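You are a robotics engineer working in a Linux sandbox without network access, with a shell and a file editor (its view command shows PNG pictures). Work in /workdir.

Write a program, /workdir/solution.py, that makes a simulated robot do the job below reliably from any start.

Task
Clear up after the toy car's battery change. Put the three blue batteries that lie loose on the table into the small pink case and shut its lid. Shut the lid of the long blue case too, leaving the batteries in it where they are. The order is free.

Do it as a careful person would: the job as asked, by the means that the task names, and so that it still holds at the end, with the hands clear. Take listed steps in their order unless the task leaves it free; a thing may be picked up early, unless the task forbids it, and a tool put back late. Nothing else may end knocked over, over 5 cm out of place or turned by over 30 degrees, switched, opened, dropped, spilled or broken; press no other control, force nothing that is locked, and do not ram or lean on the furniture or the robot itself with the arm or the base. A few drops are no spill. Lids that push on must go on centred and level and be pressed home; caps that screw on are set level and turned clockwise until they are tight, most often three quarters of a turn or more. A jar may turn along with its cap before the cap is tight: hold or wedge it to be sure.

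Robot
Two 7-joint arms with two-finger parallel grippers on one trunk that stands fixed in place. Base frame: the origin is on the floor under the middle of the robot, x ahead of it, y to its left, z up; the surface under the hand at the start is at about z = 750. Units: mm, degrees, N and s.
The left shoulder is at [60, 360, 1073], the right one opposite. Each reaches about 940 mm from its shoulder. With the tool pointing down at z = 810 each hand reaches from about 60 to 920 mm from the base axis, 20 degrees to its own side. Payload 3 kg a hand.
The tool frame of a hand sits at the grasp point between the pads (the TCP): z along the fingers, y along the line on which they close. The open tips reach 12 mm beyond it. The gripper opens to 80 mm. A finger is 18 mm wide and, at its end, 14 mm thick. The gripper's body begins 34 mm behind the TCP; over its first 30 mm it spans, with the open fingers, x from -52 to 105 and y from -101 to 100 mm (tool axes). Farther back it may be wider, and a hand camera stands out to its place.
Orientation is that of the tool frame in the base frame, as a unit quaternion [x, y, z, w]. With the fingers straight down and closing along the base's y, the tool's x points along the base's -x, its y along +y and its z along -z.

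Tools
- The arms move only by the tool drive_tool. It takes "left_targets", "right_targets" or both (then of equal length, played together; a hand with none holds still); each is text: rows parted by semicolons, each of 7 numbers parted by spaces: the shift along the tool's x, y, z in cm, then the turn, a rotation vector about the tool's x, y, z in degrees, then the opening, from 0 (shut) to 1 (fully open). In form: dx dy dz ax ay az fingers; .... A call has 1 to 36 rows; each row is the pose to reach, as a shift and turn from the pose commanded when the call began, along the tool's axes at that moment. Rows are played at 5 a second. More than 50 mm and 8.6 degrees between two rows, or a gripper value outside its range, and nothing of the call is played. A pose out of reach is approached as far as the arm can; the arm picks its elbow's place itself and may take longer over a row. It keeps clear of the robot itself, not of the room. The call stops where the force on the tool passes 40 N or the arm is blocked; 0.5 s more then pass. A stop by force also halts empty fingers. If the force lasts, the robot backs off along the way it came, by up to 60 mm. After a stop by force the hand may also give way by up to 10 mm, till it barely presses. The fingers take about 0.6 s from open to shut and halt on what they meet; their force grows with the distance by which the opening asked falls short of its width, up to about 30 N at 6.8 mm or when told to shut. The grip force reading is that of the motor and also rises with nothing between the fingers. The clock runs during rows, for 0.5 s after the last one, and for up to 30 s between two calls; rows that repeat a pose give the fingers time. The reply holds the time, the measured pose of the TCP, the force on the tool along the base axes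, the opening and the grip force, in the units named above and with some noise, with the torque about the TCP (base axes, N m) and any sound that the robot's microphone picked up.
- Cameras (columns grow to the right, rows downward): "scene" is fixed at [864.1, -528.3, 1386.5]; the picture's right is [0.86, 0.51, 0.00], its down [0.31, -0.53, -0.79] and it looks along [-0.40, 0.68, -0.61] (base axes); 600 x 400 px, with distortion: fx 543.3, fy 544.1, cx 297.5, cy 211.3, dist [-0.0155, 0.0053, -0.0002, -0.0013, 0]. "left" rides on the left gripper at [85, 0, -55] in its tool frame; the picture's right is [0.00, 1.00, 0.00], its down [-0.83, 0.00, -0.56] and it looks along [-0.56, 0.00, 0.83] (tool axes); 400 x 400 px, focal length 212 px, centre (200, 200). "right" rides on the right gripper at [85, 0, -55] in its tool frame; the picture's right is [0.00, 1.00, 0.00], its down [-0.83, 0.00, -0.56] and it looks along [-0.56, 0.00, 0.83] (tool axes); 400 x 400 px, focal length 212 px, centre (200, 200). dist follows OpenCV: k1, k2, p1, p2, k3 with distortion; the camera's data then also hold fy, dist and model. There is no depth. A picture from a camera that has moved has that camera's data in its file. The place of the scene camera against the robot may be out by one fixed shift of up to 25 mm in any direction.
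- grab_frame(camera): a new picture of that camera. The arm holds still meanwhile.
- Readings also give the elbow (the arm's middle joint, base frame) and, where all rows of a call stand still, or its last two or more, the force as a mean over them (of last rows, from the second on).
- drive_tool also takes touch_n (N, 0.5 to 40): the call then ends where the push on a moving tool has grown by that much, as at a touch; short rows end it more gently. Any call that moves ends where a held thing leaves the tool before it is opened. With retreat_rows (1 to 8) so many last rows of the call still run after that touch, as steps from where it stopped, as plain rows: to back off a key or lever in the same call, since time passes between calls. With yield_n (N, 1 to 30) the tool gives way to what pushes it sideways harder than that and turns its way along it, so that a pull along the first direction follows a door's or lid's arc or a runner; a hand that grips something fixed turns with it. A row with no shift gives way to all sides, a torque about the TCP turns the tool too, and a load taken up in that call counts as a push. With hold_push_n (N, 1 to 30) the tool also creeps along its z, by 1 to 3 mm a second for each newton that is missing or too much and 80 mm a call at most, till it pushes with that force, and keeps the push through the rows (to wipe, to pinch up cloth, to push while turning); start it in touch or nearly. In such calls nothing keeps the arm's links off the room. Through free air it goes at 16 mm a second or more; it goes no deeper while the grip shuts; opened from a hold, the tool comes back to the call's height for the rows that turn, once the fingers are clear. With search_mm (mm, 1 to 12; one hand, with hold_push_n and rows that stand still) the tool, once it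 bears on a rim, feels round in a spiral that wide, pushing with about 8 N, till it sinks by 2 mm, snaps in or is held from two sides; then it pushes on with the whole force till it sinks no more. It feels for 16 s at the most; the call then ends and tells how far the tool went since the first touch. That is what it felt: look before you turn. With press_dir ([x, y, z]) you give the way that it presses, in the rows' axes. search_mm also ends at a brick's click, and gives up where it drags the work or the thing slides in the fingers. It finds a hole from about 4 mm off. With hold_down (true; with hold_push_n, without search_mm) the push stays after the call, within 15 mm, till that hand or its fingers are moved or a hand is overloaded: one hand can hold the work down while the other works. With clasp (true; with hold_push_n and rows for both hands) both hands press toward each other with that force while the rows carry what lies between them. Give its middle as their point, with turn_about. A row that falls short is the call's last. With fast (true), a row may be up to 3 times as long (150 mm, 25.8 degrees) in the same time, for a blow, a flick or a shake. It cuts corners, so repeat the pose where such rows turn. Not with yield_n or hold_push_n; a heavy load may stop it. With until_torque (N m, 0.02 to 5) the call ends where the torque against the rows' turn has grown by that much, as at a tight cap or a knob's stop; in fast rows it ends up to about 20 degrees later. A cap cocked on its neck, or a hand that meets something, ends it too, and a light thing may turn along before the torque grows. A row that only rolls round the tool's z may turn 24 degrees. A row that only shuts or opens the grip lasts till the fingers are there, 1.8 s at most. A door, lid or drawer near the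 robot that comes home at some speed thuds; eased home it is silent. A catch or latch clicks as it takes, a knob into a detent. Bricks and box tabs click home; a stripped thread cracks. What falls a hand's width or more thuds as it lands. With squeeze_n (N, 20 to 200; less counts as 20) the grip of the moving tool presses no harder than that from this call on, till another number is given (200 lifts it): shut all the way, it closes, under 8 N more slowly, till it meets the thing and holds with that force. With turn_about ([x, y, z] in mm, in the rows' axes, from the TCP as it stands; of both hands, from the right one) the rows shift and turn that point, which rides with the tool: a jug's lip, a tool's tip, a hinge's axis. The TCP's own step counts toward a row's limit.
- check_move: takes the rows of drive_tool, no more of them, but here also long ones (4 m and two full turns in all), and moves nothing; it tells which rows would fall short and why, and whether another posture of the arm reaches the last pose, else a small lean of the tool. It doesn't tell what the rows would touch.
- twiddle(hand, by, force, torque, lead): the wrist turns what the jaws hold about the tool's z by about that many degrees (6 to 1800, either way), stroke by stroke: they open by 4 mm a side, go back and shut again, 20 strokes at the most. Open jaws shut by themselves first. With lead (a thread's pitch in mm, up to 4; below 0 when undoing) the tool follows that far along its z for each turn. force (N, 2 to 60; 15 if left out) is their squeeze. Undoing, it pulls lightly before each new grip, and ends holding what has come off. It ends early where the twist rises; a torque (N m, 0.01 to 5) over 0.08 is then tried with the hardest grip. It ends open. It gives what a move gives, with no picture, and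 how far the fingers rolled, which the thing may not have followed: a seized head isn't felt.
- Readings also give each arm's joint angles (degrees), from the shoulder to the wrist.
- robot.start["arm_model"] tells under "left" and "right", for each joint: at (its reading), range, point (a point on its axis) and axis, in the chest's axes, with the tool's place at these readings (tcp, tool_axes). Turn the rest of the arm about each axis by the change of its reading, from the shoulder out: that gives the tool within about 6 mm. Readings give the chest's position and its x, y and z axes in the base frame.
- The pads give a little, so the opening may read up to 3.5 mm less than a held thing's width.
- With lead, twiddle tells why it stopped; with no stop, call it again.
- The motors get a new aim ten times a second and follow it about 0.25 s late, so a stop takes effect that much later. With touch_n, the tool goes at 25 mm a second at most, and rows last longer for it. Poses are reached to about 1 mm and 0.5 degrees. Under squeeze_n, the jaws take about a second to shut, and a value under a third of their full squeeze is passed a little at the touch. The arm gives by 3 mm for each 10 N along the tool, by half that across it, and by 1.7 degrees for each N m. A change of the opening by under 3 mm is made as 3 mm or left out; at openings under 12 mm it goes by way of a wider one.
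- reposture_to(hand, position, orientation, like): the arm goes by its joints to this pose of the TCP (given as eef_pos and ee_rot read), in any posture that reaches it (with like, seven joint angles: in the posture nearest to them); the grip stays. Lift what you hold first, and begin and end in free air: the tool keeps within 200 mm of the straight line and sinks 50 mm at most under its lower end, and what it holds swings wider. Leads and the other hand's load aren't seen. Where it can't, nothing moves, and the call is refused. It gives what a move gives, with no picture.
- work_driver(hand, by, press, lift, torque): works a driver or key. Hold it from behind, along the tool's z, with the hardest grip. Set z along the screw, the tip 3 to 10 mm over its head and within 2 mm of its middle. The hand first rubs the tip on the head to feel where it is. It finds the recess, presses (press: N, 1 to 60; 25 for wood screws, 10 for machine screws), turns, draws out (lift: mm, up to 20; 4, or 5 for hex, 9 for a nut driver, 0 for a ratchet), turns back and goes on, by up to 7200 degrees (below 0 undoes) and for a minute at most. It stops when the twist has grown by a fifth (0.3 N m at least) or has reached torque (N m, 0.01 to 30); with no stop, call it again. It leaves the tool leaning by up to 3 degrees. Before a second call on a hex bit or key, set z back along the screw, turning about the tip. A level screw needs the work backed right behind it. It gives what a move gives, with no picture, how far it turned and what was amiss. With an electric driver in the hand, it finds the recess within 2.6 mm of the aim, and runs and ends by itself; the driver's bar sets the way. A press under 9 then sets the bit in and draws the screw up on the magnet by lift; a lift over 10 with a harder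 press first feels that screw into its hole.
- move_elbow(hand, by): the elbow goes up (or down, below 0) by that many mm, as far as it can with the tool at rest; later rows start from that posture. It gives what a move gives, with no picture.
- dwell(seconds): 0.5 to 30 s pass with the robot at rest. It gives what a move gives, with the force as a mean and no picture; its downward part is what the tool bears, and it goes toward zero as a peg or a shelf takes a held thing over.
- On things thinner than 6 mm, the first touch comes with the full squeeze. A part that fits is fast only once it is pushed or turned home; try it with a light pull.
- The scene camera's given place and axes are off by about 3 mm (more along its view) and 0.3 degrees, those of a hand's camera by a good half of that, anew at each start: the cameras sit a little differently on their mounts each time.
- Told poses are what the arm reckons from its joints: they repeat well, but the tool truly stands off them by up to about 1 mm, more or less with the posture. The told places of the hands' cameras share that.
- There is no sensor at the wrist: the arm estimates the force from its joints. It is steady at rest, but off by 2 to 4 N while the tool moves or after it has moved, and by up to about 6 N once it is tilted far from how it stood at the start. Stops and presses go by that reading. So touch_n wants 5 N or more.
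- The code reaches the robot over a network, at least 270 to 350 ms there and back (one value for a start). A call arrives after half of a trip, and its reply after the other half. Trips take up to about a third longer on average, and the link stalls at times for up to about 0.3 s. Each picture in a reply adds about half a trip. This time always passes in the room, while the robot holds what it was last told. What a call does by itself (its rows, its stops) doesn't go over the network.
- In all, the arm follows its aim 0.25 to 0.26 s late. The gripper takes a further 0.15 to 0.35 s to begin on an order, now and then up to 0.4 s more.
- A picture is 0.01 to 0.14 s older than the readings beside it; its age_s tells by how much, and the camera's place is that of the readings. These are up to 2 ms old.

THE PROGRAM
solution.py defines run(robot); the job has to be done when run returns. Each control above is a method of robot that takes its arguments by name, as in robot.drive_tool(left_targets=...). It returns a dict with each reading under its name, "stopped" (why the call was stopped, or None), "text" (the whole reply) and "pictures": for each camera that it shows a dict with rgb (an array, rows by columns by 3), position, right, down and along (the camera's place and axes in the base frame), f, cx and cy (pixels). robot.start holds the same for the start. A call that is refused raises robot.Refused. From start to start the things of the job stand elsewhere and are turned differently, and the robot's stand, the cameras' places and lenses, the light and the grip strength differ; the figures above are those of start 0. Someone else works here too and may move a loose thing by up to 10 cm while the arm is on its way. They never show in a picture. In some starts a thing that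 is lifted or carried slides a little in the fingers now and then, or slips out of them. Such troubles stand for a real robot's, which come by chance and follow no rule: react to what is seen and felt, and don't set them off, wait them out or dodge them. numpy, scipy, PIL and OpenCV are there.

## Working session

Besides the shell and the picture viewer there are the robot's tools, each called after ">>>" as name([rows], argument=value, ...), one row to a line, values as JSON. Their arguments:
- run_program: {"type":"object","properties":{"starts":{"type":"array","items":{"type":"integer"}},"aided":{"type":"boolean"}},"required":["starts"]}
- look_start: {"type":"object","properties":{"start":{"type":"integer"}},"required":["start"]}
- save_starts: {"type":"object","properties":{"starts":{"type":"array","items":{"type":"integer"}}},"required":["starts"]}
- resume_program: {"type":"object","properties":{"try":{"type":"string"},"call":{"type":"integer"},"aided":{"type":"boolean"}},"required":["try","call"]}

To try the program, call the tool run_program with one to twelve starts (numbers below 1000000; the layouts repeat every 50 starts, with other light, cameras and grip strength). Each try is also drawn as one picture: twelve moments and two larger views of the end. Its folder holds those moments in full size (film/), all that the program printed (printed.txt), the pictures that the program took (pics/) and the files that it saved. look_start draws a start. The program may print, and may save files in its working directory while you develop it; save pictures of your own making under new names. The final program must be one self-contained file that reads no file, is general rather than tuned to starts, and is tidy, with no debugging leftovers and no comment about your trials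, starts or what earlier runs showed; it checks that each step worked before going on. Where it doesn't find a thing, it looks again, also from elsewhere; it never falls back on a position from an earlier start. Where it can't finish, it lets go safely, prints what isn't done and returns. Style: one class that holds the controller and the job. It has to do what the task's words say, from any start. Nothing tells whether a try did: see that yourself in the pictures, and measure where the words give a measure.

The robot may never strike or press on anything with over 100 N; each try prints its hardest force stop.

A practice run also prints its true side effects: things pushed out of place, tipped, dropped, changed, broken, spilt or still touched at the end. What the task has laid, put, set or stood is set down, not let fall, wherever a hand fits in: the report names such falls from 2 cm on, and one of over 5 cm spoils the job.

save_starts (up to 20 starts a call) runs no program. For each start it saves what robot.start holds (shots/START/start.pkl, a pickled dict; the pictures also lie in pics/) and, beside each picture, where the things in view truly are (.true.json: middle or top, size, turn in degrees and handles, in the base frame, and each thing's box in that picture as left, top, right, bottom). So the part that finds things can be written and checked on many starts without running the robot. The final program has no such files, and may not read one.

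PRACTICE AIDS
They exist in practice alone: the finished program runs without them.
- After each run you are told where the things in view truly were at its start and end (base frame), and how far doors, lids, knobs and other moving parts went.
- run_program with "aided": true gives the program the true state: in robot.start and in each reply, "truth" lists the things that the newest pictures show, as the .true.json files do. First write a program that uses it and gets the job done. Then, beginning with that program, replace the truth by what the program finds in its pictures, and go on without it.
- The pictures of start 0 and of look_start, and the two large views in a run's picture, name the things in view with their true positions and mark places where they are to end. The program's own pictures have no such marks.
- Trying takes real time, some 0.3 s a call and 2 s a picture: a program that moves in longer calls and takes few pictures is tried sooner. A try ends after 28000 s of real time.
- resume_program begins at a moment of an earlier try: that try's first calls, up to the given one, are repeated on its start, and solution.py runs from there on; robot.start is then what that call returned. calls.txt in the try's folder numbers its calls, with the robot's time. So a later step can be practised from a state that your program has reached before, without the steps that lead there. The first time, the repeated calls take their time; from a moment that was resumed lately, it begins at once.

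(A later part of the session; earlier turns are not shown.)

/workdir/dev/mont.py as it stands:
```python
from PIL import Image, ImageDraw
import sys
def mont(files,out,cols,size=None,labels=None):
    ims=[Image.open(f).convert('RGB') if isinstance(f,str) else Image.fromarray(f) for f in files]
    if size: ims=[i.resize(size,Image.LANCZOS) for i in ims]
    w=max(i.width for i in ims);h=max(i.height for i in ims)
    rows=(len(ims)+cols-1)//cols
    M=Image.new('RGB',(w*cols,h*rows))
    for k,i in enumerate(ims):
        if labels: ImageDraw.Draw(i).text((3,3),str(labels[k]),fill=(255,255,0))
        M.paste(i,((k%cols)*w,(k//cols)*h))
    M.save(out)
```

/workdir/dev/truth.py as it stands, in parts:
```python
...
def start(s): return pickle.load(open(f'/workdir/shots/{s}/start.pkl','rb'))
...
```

View /workdir/dev/m1.png

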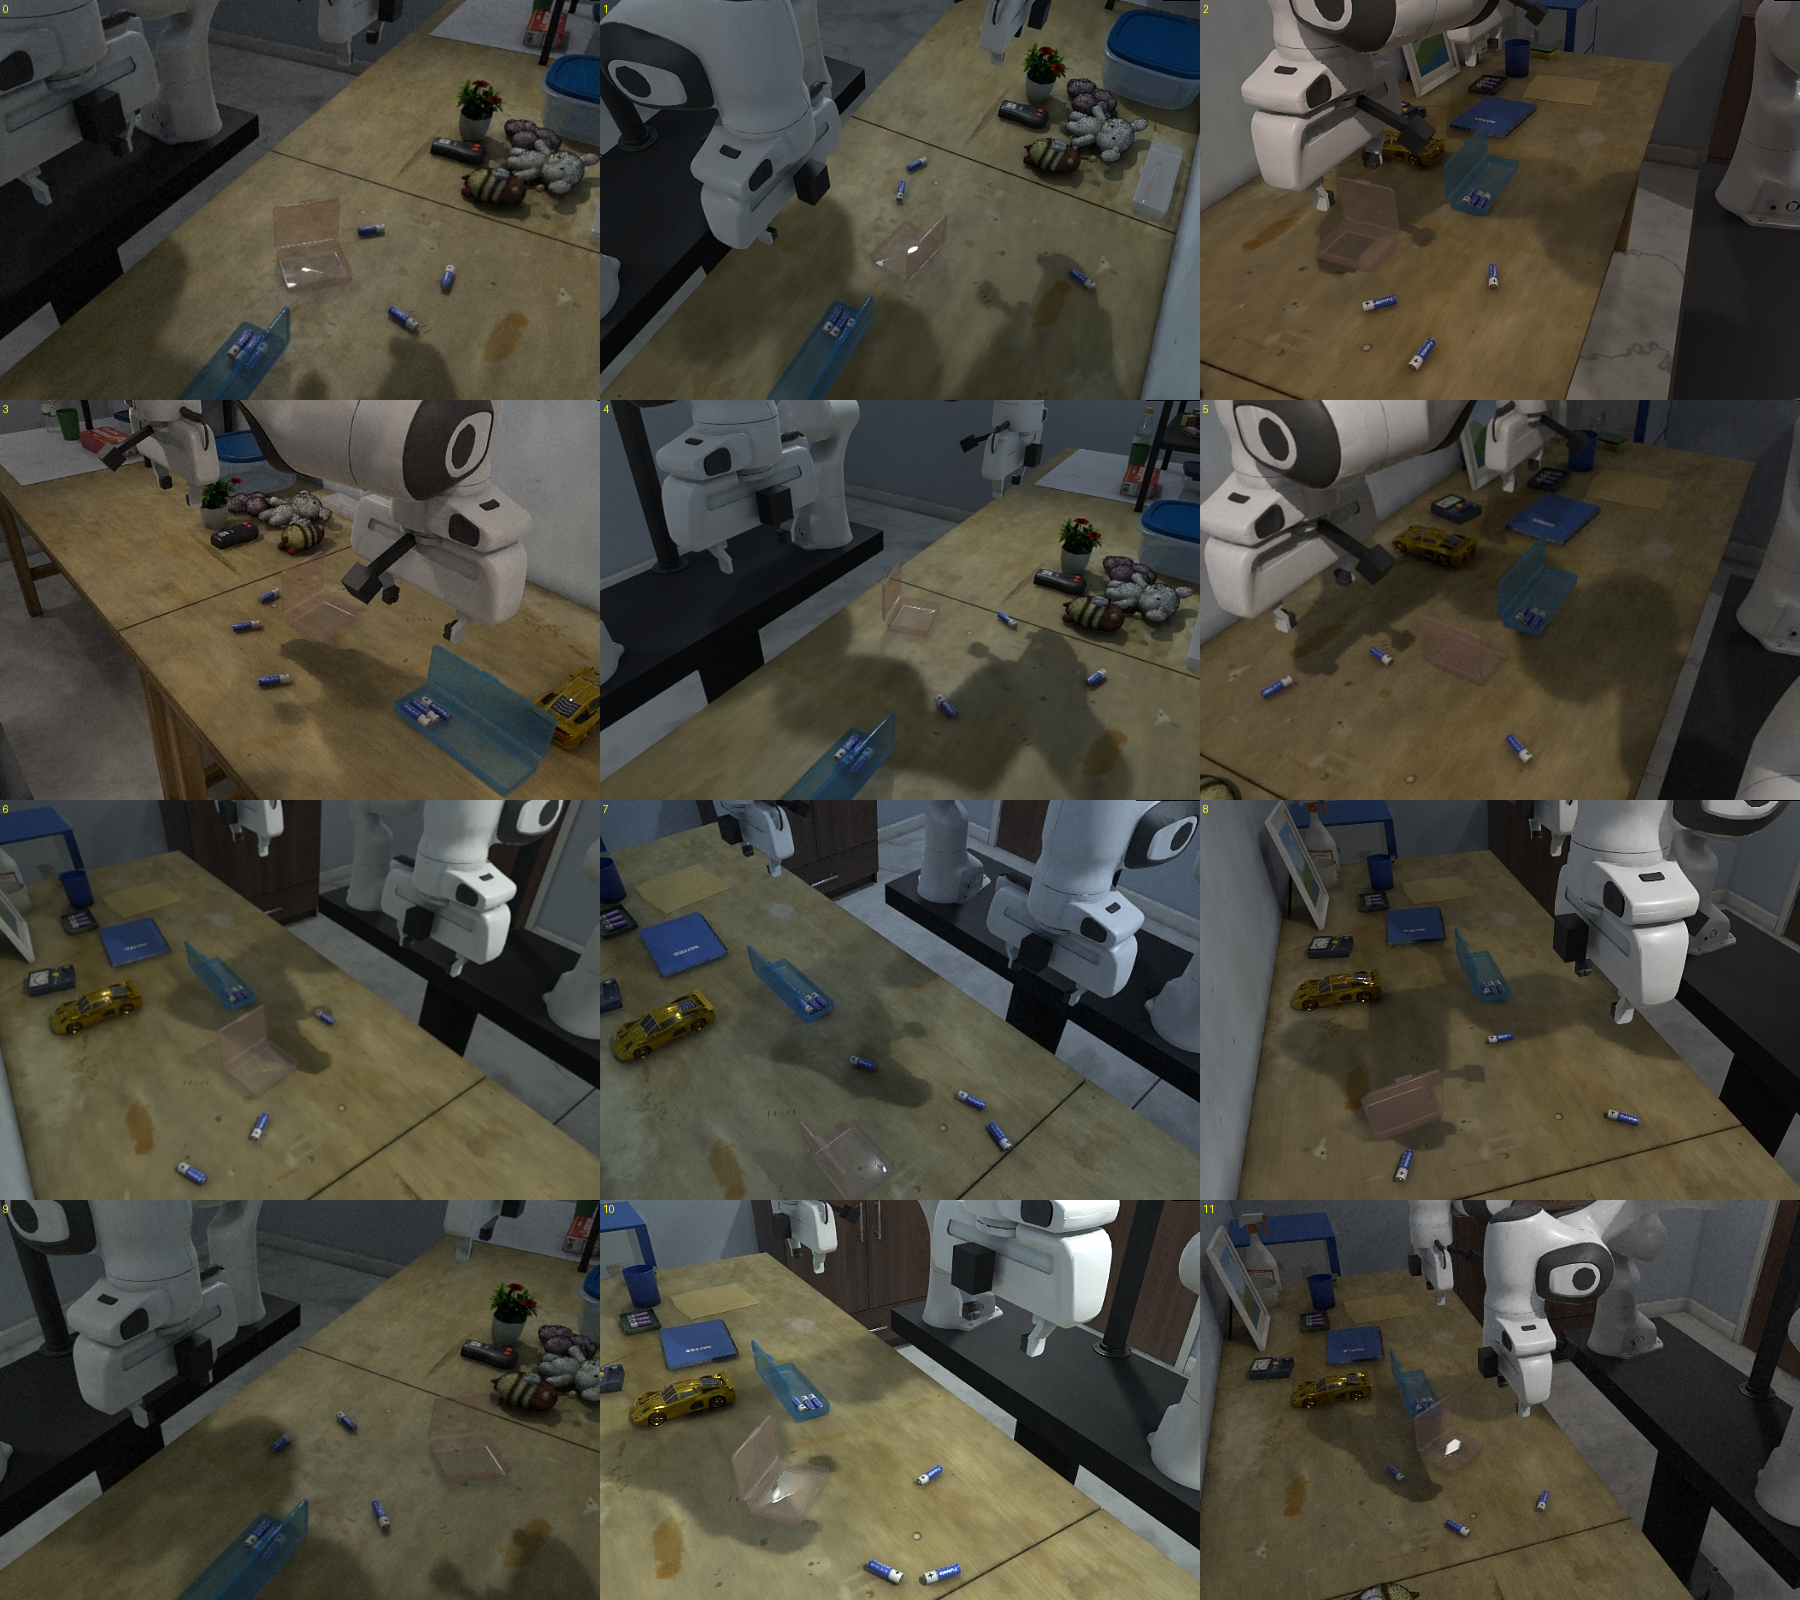

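View /workdir/dev/m2.png

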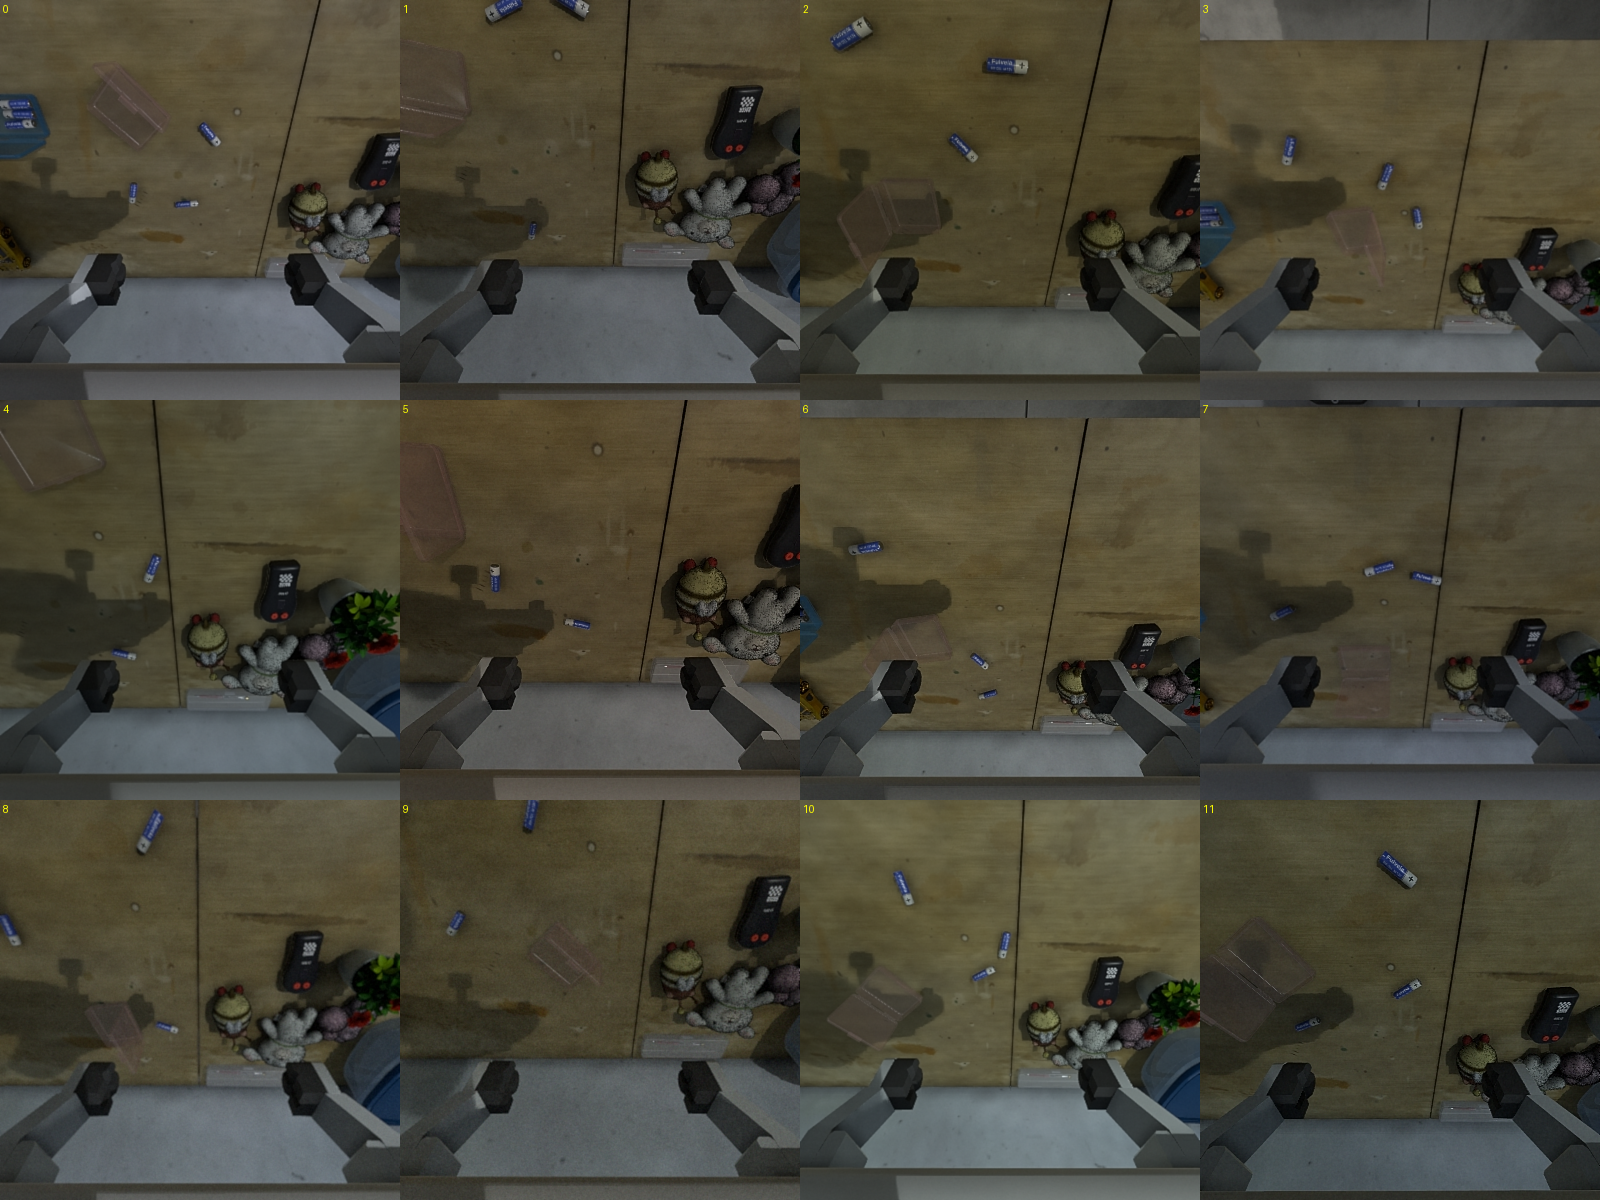

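```bash
cd /workdir; cat > solution.py <<'E'
import numpy as np, pickle, time
from scipy.spatial.transform import Rotation as Rot

def down(yaw, pitch=0, roll=0):
    return Rot.from_euler('z', yaw, degrees=True) * Rot.from_quat([0,1,0,0]) * Rot.from_euler('yx', [pitch, roll], degrees=True)

class B:
    def __init__(s, robot):
        s.r = robot; s.last = robot.start; s.log=[]
    def pose(s, h):
        return np.array(s.last[h+'_eef_pos']), Rot.from_quat(s.last[h+'_ee_rot'])
    def rows(s, h, p, R, g, step=40, ang=8):
        p0, R0 = s.pose(h)
        d = R0.inv().apply(np.array(p)-p0); rv = (R0.inv()*R).as_rotvec(degrees=True)
        n = max(1, int(np.ceil(max(np.linalg.norm(d)/step, np.linalg.norm(rv)/ang))))
        return '; '.join(' '.join('%.3f'%v for v in [*(d*k/n/10), *(rv*k/n), g]) for k in range(1,n+1))
    def go(s, h, p, R, g, step=40, **kw):
        t=time.time()
        s.last = s.r.drive_tool(**{h+'_targets': s.rows(h,p,R,g,step)}, **kw)
        print('GO', h, p, '->', s.last[h+'_eef_pos'], s.last['stopped'], s.last['time_s'], list(s.last.get('pictures',{})), round(time.time()-t,2))
        return s.last
    def grab(s, c):
        t=time.time()
        r = s.r.grab_frame(camera=c); s.log.append(r); print('grab', list(r), round(time.time()-t,2)); return r

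def run(robot):
    b = B(robot)
    print(dir(robot))
    print(robot.start['truth'])
    r = b.go('left', [560,100,1000], down(0,-30), 1)
    print(r['text']); print(r.keys())
    r = b.grab('left'); print(r['text'])
    c = np.array([563,58,0.]); h = np.array([-.695,.72,0])
    yaw = np.degrees(np.arctan2(h[1],h[0]))
    print(robot.check_move(left_targets=b.rows('left', c+[0,0,900], down(yaw), 1))['text'])
    print(robot.check_move(left_targets=b.rows('left', [950,0,770], down(0), 1))['text'])
    r = b.go('left', c+[0,0,950], down(yaw-50), 1); print(r['text'])
    b.grab('left')
    r = b.go('left', c+[0,0,920]-h*60, down(yaw), 1); print(r['text'])
    b.grab('left')
    r = b.go('left', c+[0,0,860]-h*60, down(yaw), 0.2); print(r['text'])
    b.grab('left'); b.grab('scene')
    r = b.go('left', c+[0,0,810]-h*40, down(yaw), 0.2); print(r['text'])
    b.grab('left'); b.grab('scene')
    r = b.go('right', [570,-200,900], down(0), 1)
    b.grab('right')
    pickle.dump(b.log, open('log.pkl','wb'))
E
```

```text
(no output)
```

>>> run_program(starts=[0], aided=true)

```text
start 0: the program ran to its end; ended at 17 s after 16 calls; force stops 0; side effects: none; picture: runs/003_start0/film.png
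truly, at the start (base frame, mm): toy car battery middle [763.0, 151.0, 757.0], turned 96.0 degrees; pink case top [563.0, 58.0, 754.0], turned 44.0 degrees; toy car battery middle [604.0, 200.0, 757.0], turned 41.0 degrees; toy car battery middle [733.0, 32.0, 757.0], turned -16.0 degrees; pink case lid middle [528.0, 94.0, 818.0], turned to 90.0 degrees (shut 0.0, open 95.0); blue case lid middle [613.0, -200.0, 808.0], turned to 90.0 degrees (shut 0.0, open 95.0); blue case middle [570.0, -200.0, 760.0], turned -90.0 degrees; pink case middle [563.0, 58.0, 761.0], turned 44.0 degrees; new battery middle [550.0, -134.0, 761.0], turned -88.0 degrees; new battery middle [566.0, -136.0, 761.0], turned -91.0 degrees; new battery middle [583.0, -142.0, 761.0], turned 94.0 degrees; plush bee middle [767.0, 417.0, 778.0]
truly, at the end (base frame, mm): toy car battery middle [763.0, 151.0, 757.0], turned 96.0 degrees; pink case top [563.0, 58.0, 754.0], turned 44.0 degrees; toy car battery middle [604.0, 200.0, 757.0], turned 41.0 degrees; toy car battery middle [733.0, 32.0, 757.0], turned -16.0 degrees; pink case lid middle [528.0, 94.0, 818.0], turned to 90.0 degrees (shut 0.0, open 95.0); blue case lid middle [613.0, -200.0, 808.0], turned to 90.0 degrees (shut 0.0, open 95.0); pink case middle [563.0, 58.0, 761.0], turned 44.0 degrees; new battery middle [566.0, -136.0, 761.0], turned -91.0 degrees; new battery middle [550.0, -134.0, 761.0], turned -88.0 degrees; new battery middle [583.0, -142.0, 761.0], turned 94.0 degrees; blue case middle [570.0, -200.0, 760.0], turned -90.0 degrees; notebook middle [680.0, -530.0, 756.0], turned -6.0 degrees
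truly, parts that move: pink case lid turns from 0 (shut) to 95 (open) degrees: 90 at the start, 90 to 90 on the way, 90 at the end; blue case lid turns from 0 (shut) to 95 (open) degrees: 90 at the start, 90 to 90 on the way, 90 at the end
ool's z of: [320.0, 0.0]
chest position: [0.0, -0.3, 1072.9]
chest axes: [[1.0, 0.0, 0.0], [0.0, 1.0, 0.0], [0.0, 0.0, 1.0]]
grab ['stopped', 'text', 'taken', 'truth', 'pictures'] 0.62
GO left [604.7  14.8 860. ] -> [598.1, 21.4, 922.6] None 12.3 [] 1.13
time_s: 12.3
left_eef_pos: [598.1, 21.4, 922.6]
left_ee_rot: [0.893, -0.45, 0.0, -0.001]
left_force: [-0.2, 0.5, -0.2]
left_ft_torque: [-0.09, -0.02, 0.09]
left_grip_width: 15.5
left_finger_force: 0.0
left_joint angles: [93.4, 91.7, -98.0, 101.2, 89.9, 98.1, 118.7]
left_elbow: [123.1, 40.1, 1075.1]
left hand out of reach, approached as far as the arm can: row 1 (row 1: joint 7 at its end (1 is at the shoulder); short by 31.0 mm and 4.0 degrees)
right_eef_pos: [470.6, -242.8, 1100.9]
right_ee_rot: [-0.001, 1.0, 0.0, 0.0]
right_force: [-0.1, -1.0, 0.3]
right_ft_torque: [0.04, -0.03, -0.21]
right_grip_width: 79.9
right_finger_force: 0.1
right_joint angles: [7.9, -22.5, 7.3, 137.5, 3.1, 64.9, 13.2]
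right_elbow: [14.0, -355.9, 1396.0]
left joints allow a turn about the tool's z of: [320.0, 0.0]
chest position: [0.0, -0.3, 1072.9]
chest axes: [[1.0, 0.0, 0.0], [0.0, 1.0, 0.0], [0.0, 0.0, 1.0]]
grab ['stopped', 'text', 'taken', 'truth', 'pictures'] 0.73
grab ['stopped', 'text', 'taken', 'truth', 'pictures'] 0.73
GO left [590.8  29.2 810. ] -> [597.2, 23.2, 913.4] None 14.4 [] 0.66
time_s: 14.4
left_eef_pos: [597.2, 23.2, 913.4]
left_ee_rot: [0.893, -0.45, 0.0, -0.002]
left_force: [0.0, 2.1, 0.5]
left_ft_torque: [-0.36, 0.06, 0.15]
left_grip_width: 15.5
left_finger_force: 0.1
left_joint angles: [92.7, 98.7, -101.7, 102.0, 96.1, 103.1, 118.8]
left_elbow: [126.1, 41.9, 1041.9]
left hand out of reach, approached as far as the arm can: row 1 (row 1: joint 2, 7 at its end (1 is at the shoulder); short by 28.0 mm and 2.0 degrees)
right_eef_pos: [470.6, -242.9, 1100.9]
right_ee_rot: [-0.001, 1.0, 0.0, 0.0]
right_force: [-0.4, -0.9, 0.4]
right_ft_torque: [0.05, -0.07, -0.25]
right_grip_width: 79.9
right_finger_force: 0.0
right_joint angles: [7.9, -22.5, 7.3, 137.5, 3.1, 64.9, 13.2]
right_elbow: [14.0, -355.9, 1396.0]
left joints allow a turn about the tool's z of: [320.0, 0.0]
chest position: [0.0, -0.3, 1072.9]
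chest axes: [[1.0, 0.0, 0.0], [0.0, 1.0, 0.0], [0.0, 0.0, 1.0]]
grab ['stopped', 'text', 'taken', 'truth', 'pictures'] 0.42
grab ['stopped', 'text', 'taken', 'truth', 'pictures'] 0.73
GO right [570, -200, 900] -> [512.8, -224.2, 1014.8] None 16.8 [] 0.89
grab ['stopped', 'text', 'taken', 'truth', 'pictures'] 0.47
```

```bash
cd /workdir; ls -R runs/003_start0; cat runs/003_start0/calls.txt | cut -c1-400; cut -c1-600 runs/003_start0/printed.txt | head -110
```

```text
runs/003_start0:
calls.txt
film
film.png
log.pkl
pics
printed.txt
solution.py

runs/003_start0/film:
00_0s.png
01_0s.png
02_6s.png
03_6s.png
04_12s.png
05_12s.png
06_13s.png
07_13s.png
08_15s.png
09_15s.png
10_17s.png
11_17s.png

runs/003_start0/pics:
000_left.json
000_left.png
000_right.json
000_right.png
000_scene.json
000_scene.png
002_left.json
002_left.png
007_left.json
007_left.png
009_left.json
009_left.png
012_left.json
012_left.png
013_scene.json
013_scene.png
015_left.json
015_left.png
016_scene.json
016_scene.png
018_right.json
018_right.png
1 1.5 s drive_tool
2 1.9 s grab_frame
3 2.3 s check_move
4 2.7 s check_move
5 5.7 s drive_tool
6 6.0 s grab_frame
7 9.5 s drive_tool
8 9.8 s grab_frame
9 12.3 s drive_tool
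10 12.6 s grab_frame
11 13.1 s grab_frame
12 14.4 s drive_tool
13 14.7 s grab_frame
14 15.2 s grab_frame
15 16.8 s drive_tool
16 17.2 s grab_frame
['Refused', '__class__', '__delattr__', '__dict__', '__dir__', '__doc__', '__eq__', '__firstlineno__', '__format__', '__ge__', '__getattr__', '__getattribute__', '__getstate__', '__gt__', '__hash__', '__init__', '__init_subclass__', '__le__', '__lt__', '__module__', '__ne__', '__new__', '__reduce__', '__reduce_ex__', '__repr__', '__setattr__', '__sizeof__', '__static_attributes__', '__str__', '__subclasshook__', '__weakref__', '_answer', '_n', 'start']
[{'name': 'toy car battery', 'centre': [763.0, 151.0, 757.0], 'size': [50.0, 14.0, 14.0], 'yaw': 96.0, 'tilt': 0, 'foot_top_z': [750.0, 764.0]}, {'name': 'pink case', 'top': [563.0, 58.0, 754.0], 'size': [104.0, 80.0], 'yaw': 44.0}, {'name': 'toy car battery', 'centre': [604.0, 200.0, 757.0], 'size': [50.0, 14.0, 14.0], 'yaw': 41.0, 'tilt': 0, 'foot_top_z': [750.0, 764.0]}, {'name': 'toy car battery', 'centre': [733.0, 32.0, 757.0], 'size': [50.0, 14.0, 14.0], 'yaw': -16.0, 'tilt': 0, 'foot_top_z': [750.0, 764.0]}, {'name': 'pink case lid', 'centre': [528.0, 94.0, 818.0], 'handles': [[531.0, 9
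GO left [560, 100, 1000] -> [559.9, 100.2, 1000.5] None 1.5 [] 0.82
time_s: 1.5
left_eef_pos: [559.9, 100.2, 1000.5]
left_ee_rot: [-0.002, 0.966, 0.0, 0.258]
left_force: [0.9, 0.9, -0.2]
left_ft_torque: [-0.13, 0.0, 0.06]
left_grip_width: 79.9
left_finger_force: 0.0
left_joint angles: [14.9, 0.6, 11.8, 137.0, -41.5, 20.0, 63.5]
left_elbow: [136.9, 322.0, 1388.0]
right_eef_pos: [470.3, -242.8, 1101.0]
right_ee_rot: [-0.001, 1.0, 0.0, 0.0]
right_force: [-1.3, 0.9, 0.2]
right_ft_torque: [-0.26, -0.12, 0.06]
right_grip_width: 79.9
right_finger_force: 0.1
right_joint angles: [7.9, -22.5, 7.3, 137.5, 3.1, 64.9, 13.2]
right_elbow: [14.0, -355.9, 1396.0]
left joints allow a turn about the tool's z of: [270.0, -50.0]
chest position: [-0.3, -0.2, 1072.9]
chest axes: [[1.0, 0.0, 0.0002], [0.0, 1.0, -0.0001], [-0.0002, 0.0001, 1.0]]
dict_keys(['stopped', 'text', 'time_s', 'left_eef_pos', 'left_ee_rot', 'left_force', 'left_ft_torque', 'left_grip_width', 'left_finger_force', 'left_joint angles', 'left_elbow', 'right_eef_pos', 'right_ee_rot', 'right_force', 'right_ft_torque', 'right_grip_width', 'right_finger_force', 'right_joint angles', 'right_elbow', "left joints allow a turn about the tool's z of", 'chest position', 'chest axes', 'truth', 'pictures'])
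grab ['stopped', 'text', 'taken', 'truth', 'pictures'] 0.83
taken
every row is in reach
left hand would fall short: row 9, 10, 11, 12 (row 9: the arm is stretched; short by 29.0 mm and 2.0 degrees; no clear posture reaches the last pose from here)
GO left [563.  58. 950.] -> [563.2, 58.0, 949.7] None 5.7 [] 1.5
time_s: 5.7
left_eef_pos: [563.2, 58.0, 949.7]
left_ee_rot: [-0.669, 0.744, -0.001, -0.001]
left_force: [-0.5, 1.3, 0.0]
left_ft_torque: [-0.24, 0.01, 0.04]
left_grip_width: 79.9
left_finger_force: 0.0
left_joint angles: [18.2, 15.3, 13.2, 117.9, -4.5, 47.2, 118.0]
left_elbow: [206.8, 292.1, 1357.0]
right_eef_pos: [470.6, -242.8, 1101.0]
right_ee_rot: [-0.001, 1.0, 0.0, 0.0]
right_force: [-0.8, -0.9, 1.7]
right_ft_torque: [-0.03, -0.04, -0.08]
right_grip_width: 79.9
right_finger_force: 0.0
right_joint angles: [7.9, -22.5, 7.3, 137.5, 3.0, 64.9, 13.2]
right_elbow: [14.0, -355.9, 1396.0]
left joints allow a turn about the tool's z of: [360.0, 0.0]
chest position: [0.0, -0.2, 1072.9]
chest axes: [[1.0, 0.0, 0.0], [0.0, 1.0, -0.0001], [0.0, 0.0001, 1.0]]
grab ['stopped', 'text', 'taken', 'truth', 'pictures'] 0.79
GO left [604.7  14.8 920. ] -> [598.1, 21.3, 923.7] None 9.5 [] 1.85
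time_s: 9.5
left_eef_pos: [598.1, 21.3, 923.7]
left_ee_rot: [0.893, -0.45, 0.0, -0.001]
left_force: [-0.6, 0.8, 0.0]
left_ft_torque: [-0.09, -0.1, 0.06]
left_grip_width: 79.9
left_finger_force: 0.0
left_joint angles: [93.3, 91.6, -98.1, 101.2, 89.9, 98.2, 118.7]
left_elbow: [122.9, 40.0, 1076.1]
left hand out of reach, approached as far as the arm can: row 7 (row 7: joint 7 at its end (1 is at the shoulder); short by 10.0 mm and 7.0 degrees)
right_eef_pos: [470.6, -242.8, 1101.0]
right_ee_rot: [-0.001, 1.0, 0.0, 0.0]
right_force: [-0.1, -1.0, 0.2]
right_ft_torque: [0.04, -0.02, -0.2]
right_grip_width: 79.9
right_finger_force: 0.1
right_joint angles: [7.9, -22.5, 7.3, 137.5, 3.1, 64.9, 13.2]
right_elbow: [14.0, -355.9, 1396.0]
left joints allow a turn about the tool's z of: [320.0, 0.0]
chest position: [0.0, -0.3, 1072.9]
chest axes: [[1.0, 0.0, 0.0], [0.0, 1.0, 0.0], [0.0, 0.0, 1.0]]
grab ['stopped', 'text', 'taken', 'truth', 'pictures'] 0.62
GO left [604.7  14.8 860. ] -> [598.1, 21.4, 922.6] None 12.3 [] 1.13
time_s: 12.3
left_eef_pos: [598.1, 21.4, 922.6]
left_ee_rot: [0.893, -0.45, 0.0, -0.001]
left_force: [-0.2, 0.5, -0.2]
left_ft_torque: [-0.09, -0.02, 0.09]
left_grip_width: 15.5
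left_finger_force: 0.0
left_joint angles: [93.4, 91.7, -98.0, 101.2, 89.9, 98.1, 118.7]
left_elbow: [123.1, 40.1, 1075.1]
left hand out of reach, approached as far as the arm can: row 1 (row 1: joint 7 at its end (1 is at the shoulder); short by 31.0 mm and 4.0 degrees)
right_eef_pos: [470.6, -242.8, 1100.9]
right_ee_rot: [-0.001, 1.0, 0.0, 0.0]
right_force: [-0.1, -1.0, 0.3]
right_ft_torque: [0.04, -0.03, -0.21]
right_grip_width: 79.9
right_finger_force: 0.1
right_joint angles: [7.9, -22.5, 7.3, 137.5, 3.1, 64.9, 13.2]
right_elbow: [14.0, -355.9, 1396.0]
left joints allow a turn about the tool's z of: [320.0, 0.0]
chest position: [0.0, -0.3, 1072.9]
chest axes: [[1.0, 0.0, 0.0], [0.0, 1.0, 0.0], [0.0, 0.0, 1.0]]
grab ['stopped', 'text', 'taken', 'truth', 'pictures'] 0.73
grab ['stopped', 'text', 'taken', 'truth', 'pictures'] 0.73
GO left [590.8  29.2 810. ] -> [597.2, 23.2, 913.4] None 14.4 [] 0.66
time_s: 14.4
left_eef_pos: [597.2, 23.2, 913.4]
left_ee_rot: [0.893, -0.45, 0.0, -0.002]
left_force: [0.0, 2.1, 0.5]
left_ft_torque: [-0.36, 0.06, 0.15]
left_grip_width: 15.5
left_finger_force: 0.1
left_joint angles: [92.7, 98.7, -101.7, 102.0, 96.1, 103.1, 118.8]
left_elbow: [126.1, 41.9, 1041.9]
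left hand out of reach, approached as far as the arm can: row 1 (row 1: joint 2, 7 at its end (1 is at the shoulder); short by 28.0 mm and 2.0 degrees)
right_eef_pos: [470.6, -242.9, 1100.9]
right_ee_rot: [-0.001, 1.0, 0.0, 0.0]
```

View /workdir/runs/003_start0/film.png

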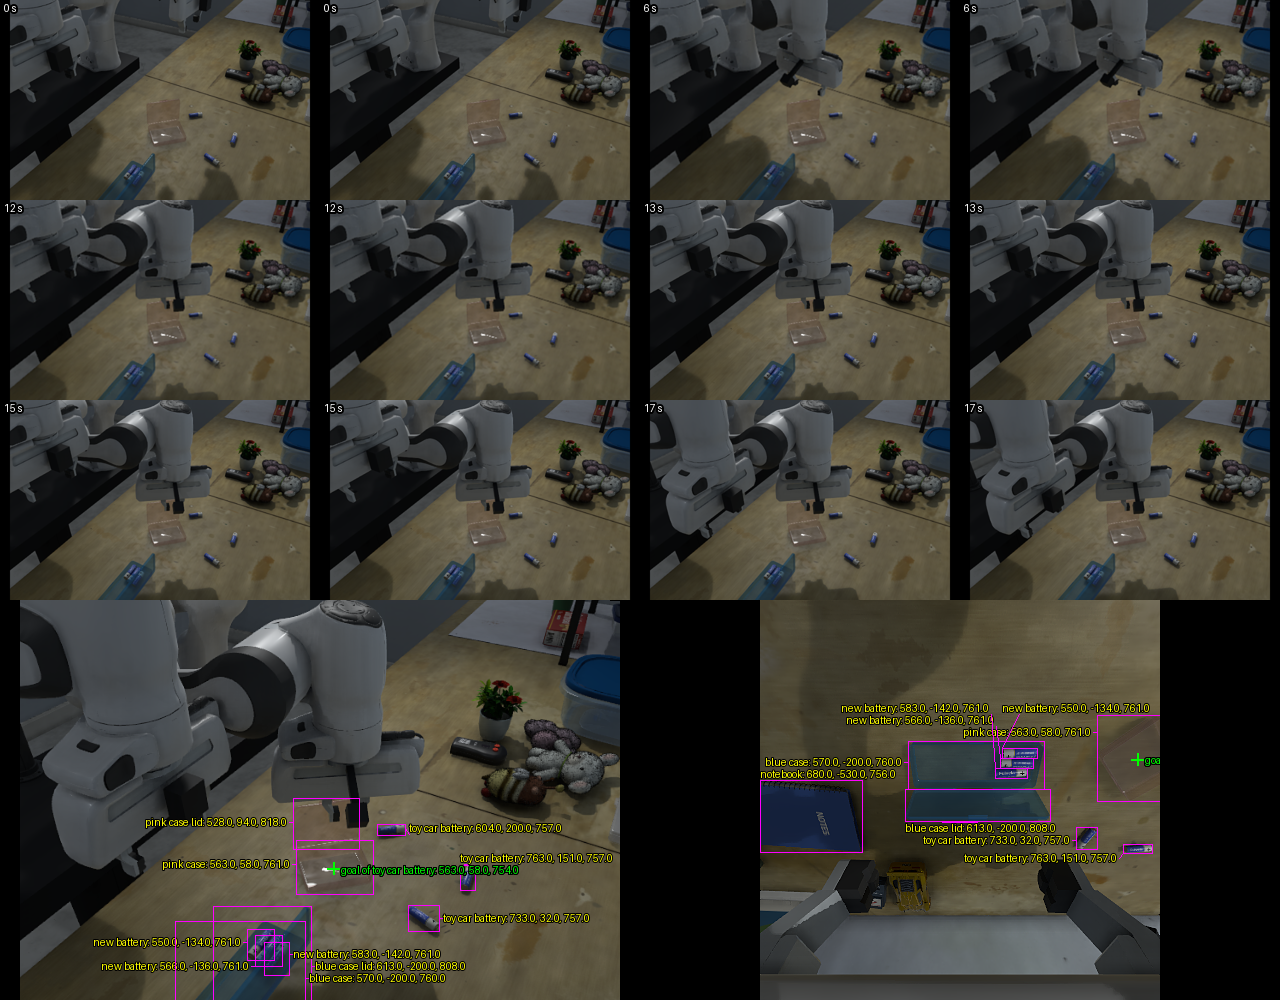

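```bash
cd /workdir/dev; python3 -c "
from mont import *
d='../runs/003_start0/pics/'
mont([d+f for f in ['002_left.png','007_left.png','009_left.png','015_left.png']],'m1.png',2,size=(800,800))
"; tail -22 ../runs/003_start0/printed.txt | cut -c1-300
```

```text
left_force: [0.0, 2.1, 0.5]
left_ft_torque: [-0.36, 0.06, 0.15]
left_grip_width: 15.5
left_finger_force: 0.1
left_joint angles: [92.7, 98.7, -101.7, 102.0, 96.1, 103.1, 118.8]
left_elbow: [126.1, 41.9, 1041.9]
left hand out of reach, approached as far as the arm can: row 1 (row 1: joint 2, 7 at its end (1 is at the shoulder); short by 28.0 mm and 2.0 degrees)
right_eef_pos: [470.6, -242.9, 1100.9]
right_ee_rot: [-0.001, 1.0, 0.0, 0.0]
right_force: [-0.4, -0.9, 0.4]
right_ft_torque: [0.05, -0.07, -0.25]
right_grip_width: 79.9
right_finger_force: 0.0
right_joint angles: [7.9, -22.5, 7.3, 137.5, 3.1, 64.9, 13.2]
right_elbow: [14.0, -355.9, 1396.0]
left joints allow a turn about the tool's z of: [320.0, 0.0]
chest position: [0.0, -0.3, 1072.9]
chest axes: [[1.0, 0.0, 0.0], [0.0, 1.0, 0.0], [0.0, 0.0, 1.0]]
grab ['stopped', 'text', 'taken', 'truth', 'pictures'] 0.42
grab ['stopped', 'text', 'taken', 'truth', 'pictures'] 0.73
GO right [570, -200, 900] -> [512.8, -224.2, 1014.8] None 16.8 [] 0.89
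grab ['stopped', 'text', 'taken', 'truth', 'pictures'] 0.47
```

View /workdir/dev/m1.png

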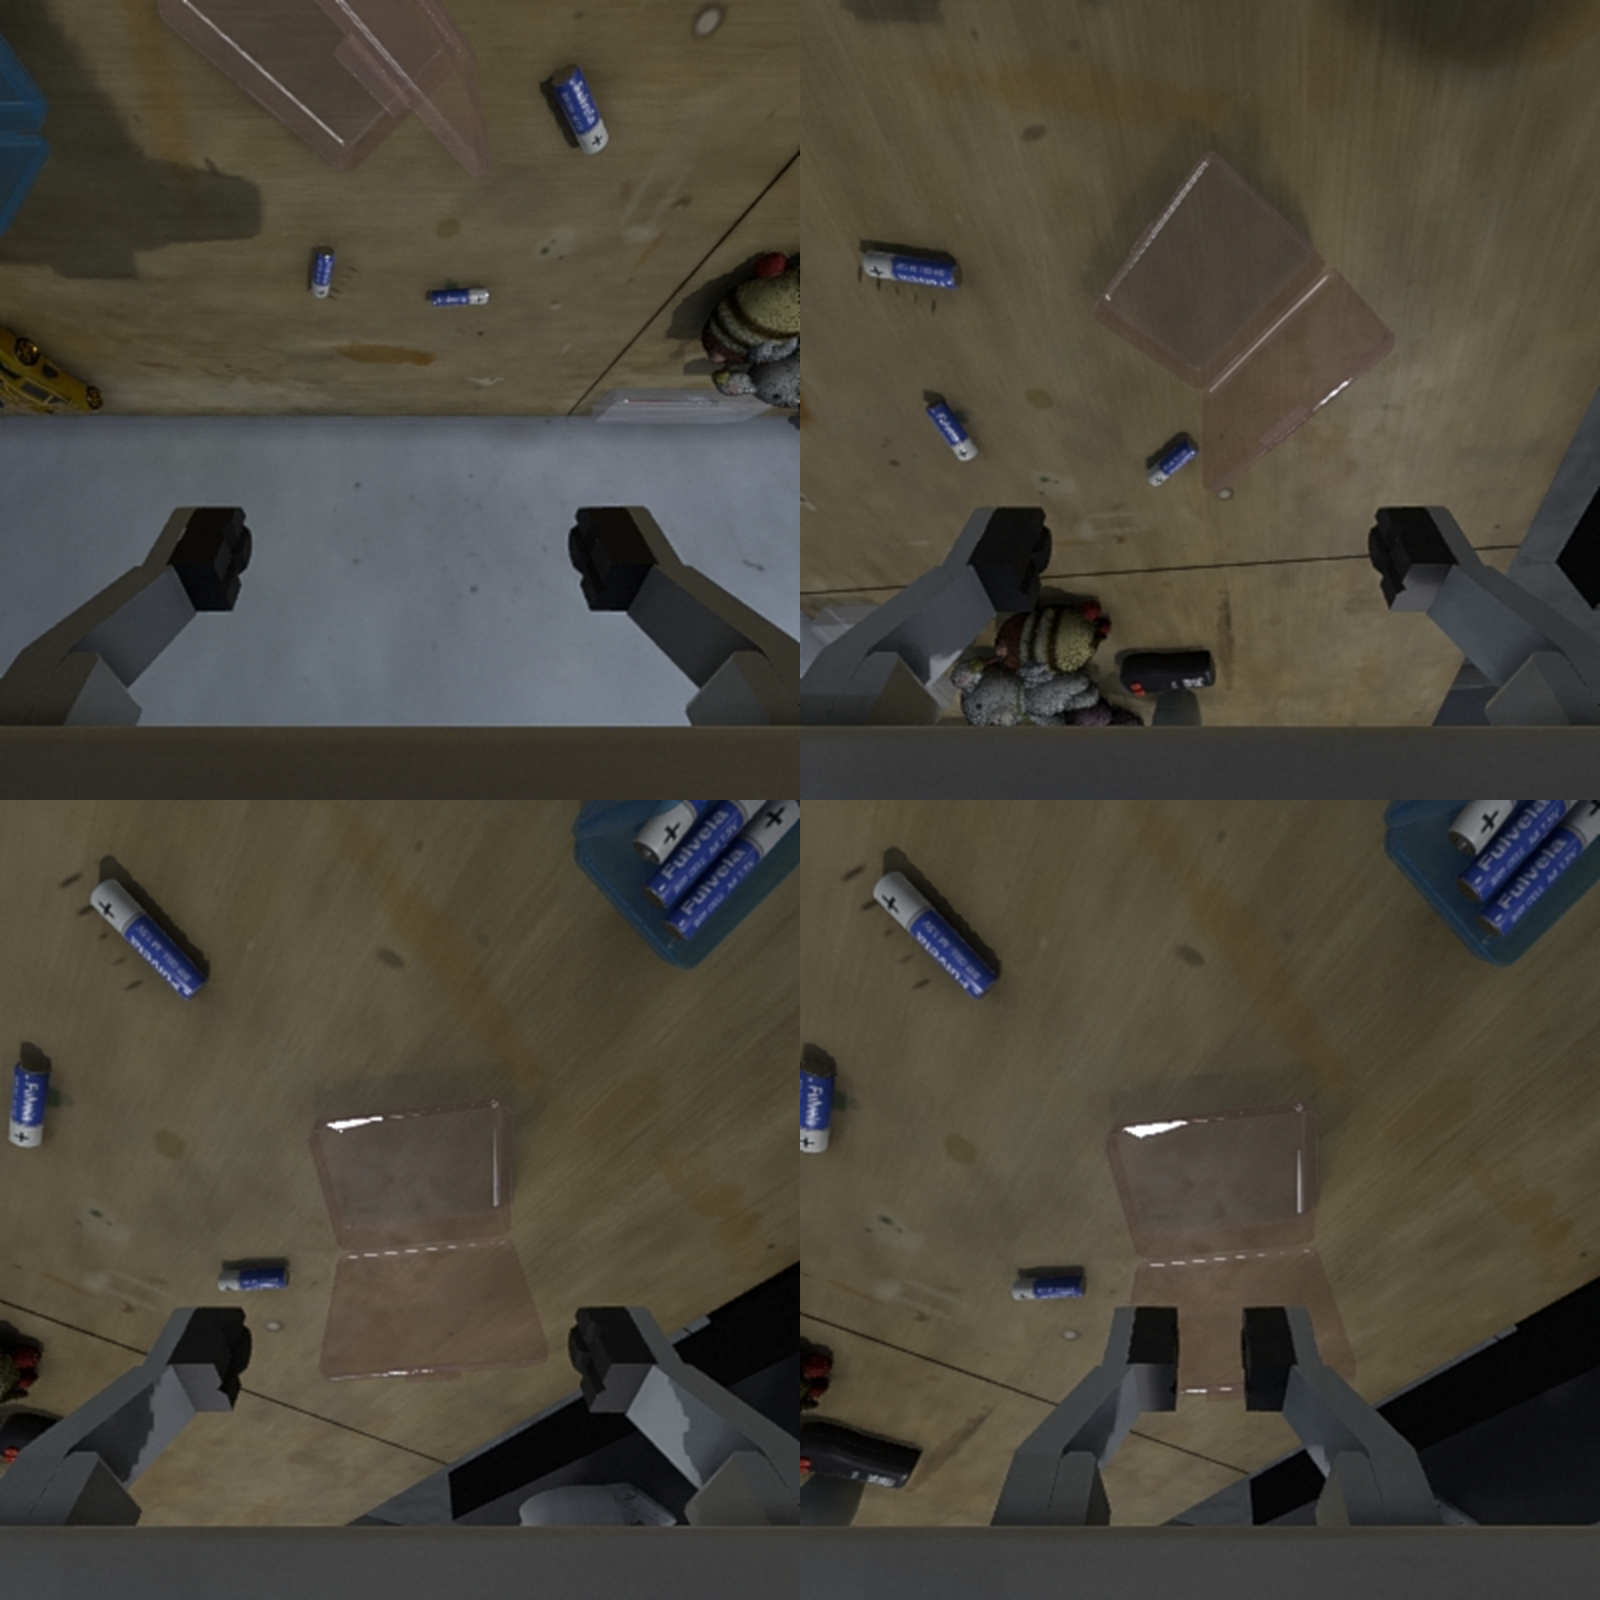

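```bash
cd /workdir; cat > dev/base.py <<'E'
import numpy as np, pickle, time
from scipy.spatial.transform import Rotation as Rot

def down(yaw, pitch=0, roll=0):
    return Rot.from_euler('z', yaw, degrees=True) * Rot.from_quat([0,1,0,0]) * Rot.from_euler('yx', [pitch, roll], degrees=True)

class Kin:
    def __init__(s, start, h):
        m = start['arm_model'][h]
        o = np.array(start['chest position']); A = np.array(start['chest axes']).T
        s.q0 = np.radians(m['at']); s.lo, s.hi = np.radians(m['range']).T
        s.pt = np.array(m['point'])@A.T+o; s.ax = np.array(m['axis'])@A.T
        s.ax /= np.linalg.norm(s.ax,axis=1)[:,None]
        s.tcp = A@np.array(m['tcp'])+o; s.R0 = Rot.from_matrix(A@np.array(m['tool_axes']).T).as_matrix()
    def fk(s, q):
        n=len(q); R=np.tile(np.eye(3),(n,1,1)); t=np.zeros((n,3)); P=[];A=[]
        for j in range(7):
            P.append(R@s.pt[j]+t); A.append(R@s.ax[j])
            Q=Rot.from_rotvec((q[:,j]-s.q0[j])[:,None]*s.ax[j]).as_matrix()
            t=t+np.einsum('nij,nj->ni',R,s.pt[j]-Q@s.pt[j]); R=R@Q
        return R@s.tcp+t, R@s.R0, np.stack(P,1), np.stack(A,1)
    def ik(s, p, R, q, it=60):
        q=q.copy()
        for i in range(it):
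            x,M,P,A=s.fk(q)
            e=np.hstack([(p-x)/300, Rot.from_matrix(R@M.transpose(0,2,1)).as_rotvec()])
            J=np.concatenate([np.cross(A,x[:,None]-P)/300,A],2).transpose(0,2,1)
            dq=(J.transpose(0,2,1)@np.linalg.solve(J@J.transpose(0,2,1)+2e-3*np.eye(6),e[...,None]))[...,0]
            dq*=np.minimum(1,.3/np.maximum(abs(dq).max(1),1e-9))[:,None]
            q=np.clip(q+dq,s.lo+.05,s.hi-.05)
        return q, np.linalg.norm(e,axis=1)*300
    def solve(s,p,R):
        seeds=np.radians([[15,15,0,110,0,60,a] for a in (-170,-80,10,90)])
        q,e=s.ik(np.tile(p,(4,1)),np.tile(R.as_matrix(),(4,1,1)),seeds)
        k=np.argmin(e*10+abs(q-seeds)[:,[2,4]].sum(1)); return np.degrees(q[k]), e[k]

class B:
    def __init__(s, robot):
        s.r = robot; s.last = robot.start; s.log=[]
        s.kin={h:Kin(robot.start,h) for h in ('left','right')} if 'arm_model' in robot.start else None
    def pose(s, h):
        return np.array(s.last[h+'_eef_pos']), Rot.from_quat(s.last[h+'_ee_rot'])
    def rows(s, h, p, R, g, step=40, ang=8):
        p0, R0 = s.pose(h)
        d = R0.inv().apply(np.array(p)-p0); rv = (R0.inv()*R).as_rotvec(degrees=True)
        n = max(1, int(np.ceil(max(np.linalg.norm(d)/step, np.linalg.norm(rv)/ang))))
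        return '; '.join(' '.join('%.3f'%v for v in [*(d*k/n/10), *(rv*k/n), g]) for k in range(1,n+1))
    def rep(s,tag,h,p):
        l=s.last
        print(tag,h,np.round(p,1),'->',l[h+'_eef_pos'],'F',l[h+'_force'],'w',l[h+'_grip_width'],l[h+'_finger_force'],l['stopped'],l['time_s'],l[h+'_joint angles'],{k:v for k,v in l.items() if not k.startswith(('left_','right_','chest','truth','pictures','text','stopped','time_s')) and 'allow a turn' not in k})
    def go(s, h, p, R, g, step=40, **kw):
        s.last = s.r.drive_tool(**{h+'_targets': s.rows(h,p,R,g,step)}, **kw); s.rep('GO',h,p)
        return s.last
    def path(s,h,ps,R,g,**kw):
        p0,R0=s.pose(h); rv=(R0.inv()*R).as_rotvec(degrees=True)
        rows='; '.join(' '.join('%.3f'%v for v in [*(R0.inv().apply(np.array(p)-p0)/10),*rv,g]) for p in ps)
        s.last = s.r.drive_tool(**{h+'_targets': rows}, **kw); s.rep('PATH',h,ps[-1]); return s.last
    def jump(s,h,p,R):
        q,e=s.kin[h].solve(np.array(p,float),R)
        try:
            s.last=s.r.reposture_to(hand=h,position=[float(v) for v in p],orientation=[float(v) for v in R.as_quat()],like=[float(v) for v in q])
        except s.r.Refused as x:
            print('REFUSED',h,p,q.round(),e,x); return None
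        print('  like',q.round(),round(e,2)); s.rep('JUMP',h,p); return s.last
    def grab(s, c):
        r = s.r.grab_frame(camera=c); r['state']={k:v for k,v in s.last.items() if k not in('pictures','truth')}; s.log.append(r); return r
    def save(s): pickle.dump(s.log, open('log.pkl','wb'))
E
cat dev/base.py > solution.py; cat >> solution.py <<'E'
def lookat(cam, d, up):
    # tool pose with camera at cam looking along d
    d=np.array(d,float); d/=np.linalg.norm(d); r=np.cross(d,up); r/=np.linalg.norm(r); dn=np.cross(d,r)
    C=np.array([r,dn,d]).T; T=np.array([[0,1,0],[-.827,0,-.562],[-.562,0,.827]]).T
    R=Rot.from_matrix(C@T.T); return np.array(cam)-R.apply([85,0,-55]),R
def run(robot):
    b = B(robot)
    b.jump('left',[560,130,1000],down(0))
    b.go('left',[560,130,1000],down(0),0.175)
    p,R=lookat([560,-190,1030],[0,1,0],[0,0,-1]); print(p)
    b.jump('right',p,R); print(b.last['text'])
    for yaw in (0,-45,-90,-135,-180,60,90):
        b.jump('left',[560,130,1000],down(yaw))
        b.grab('right'); b.grab('scene')
    b.save()
E
```

```text
(no output)
```

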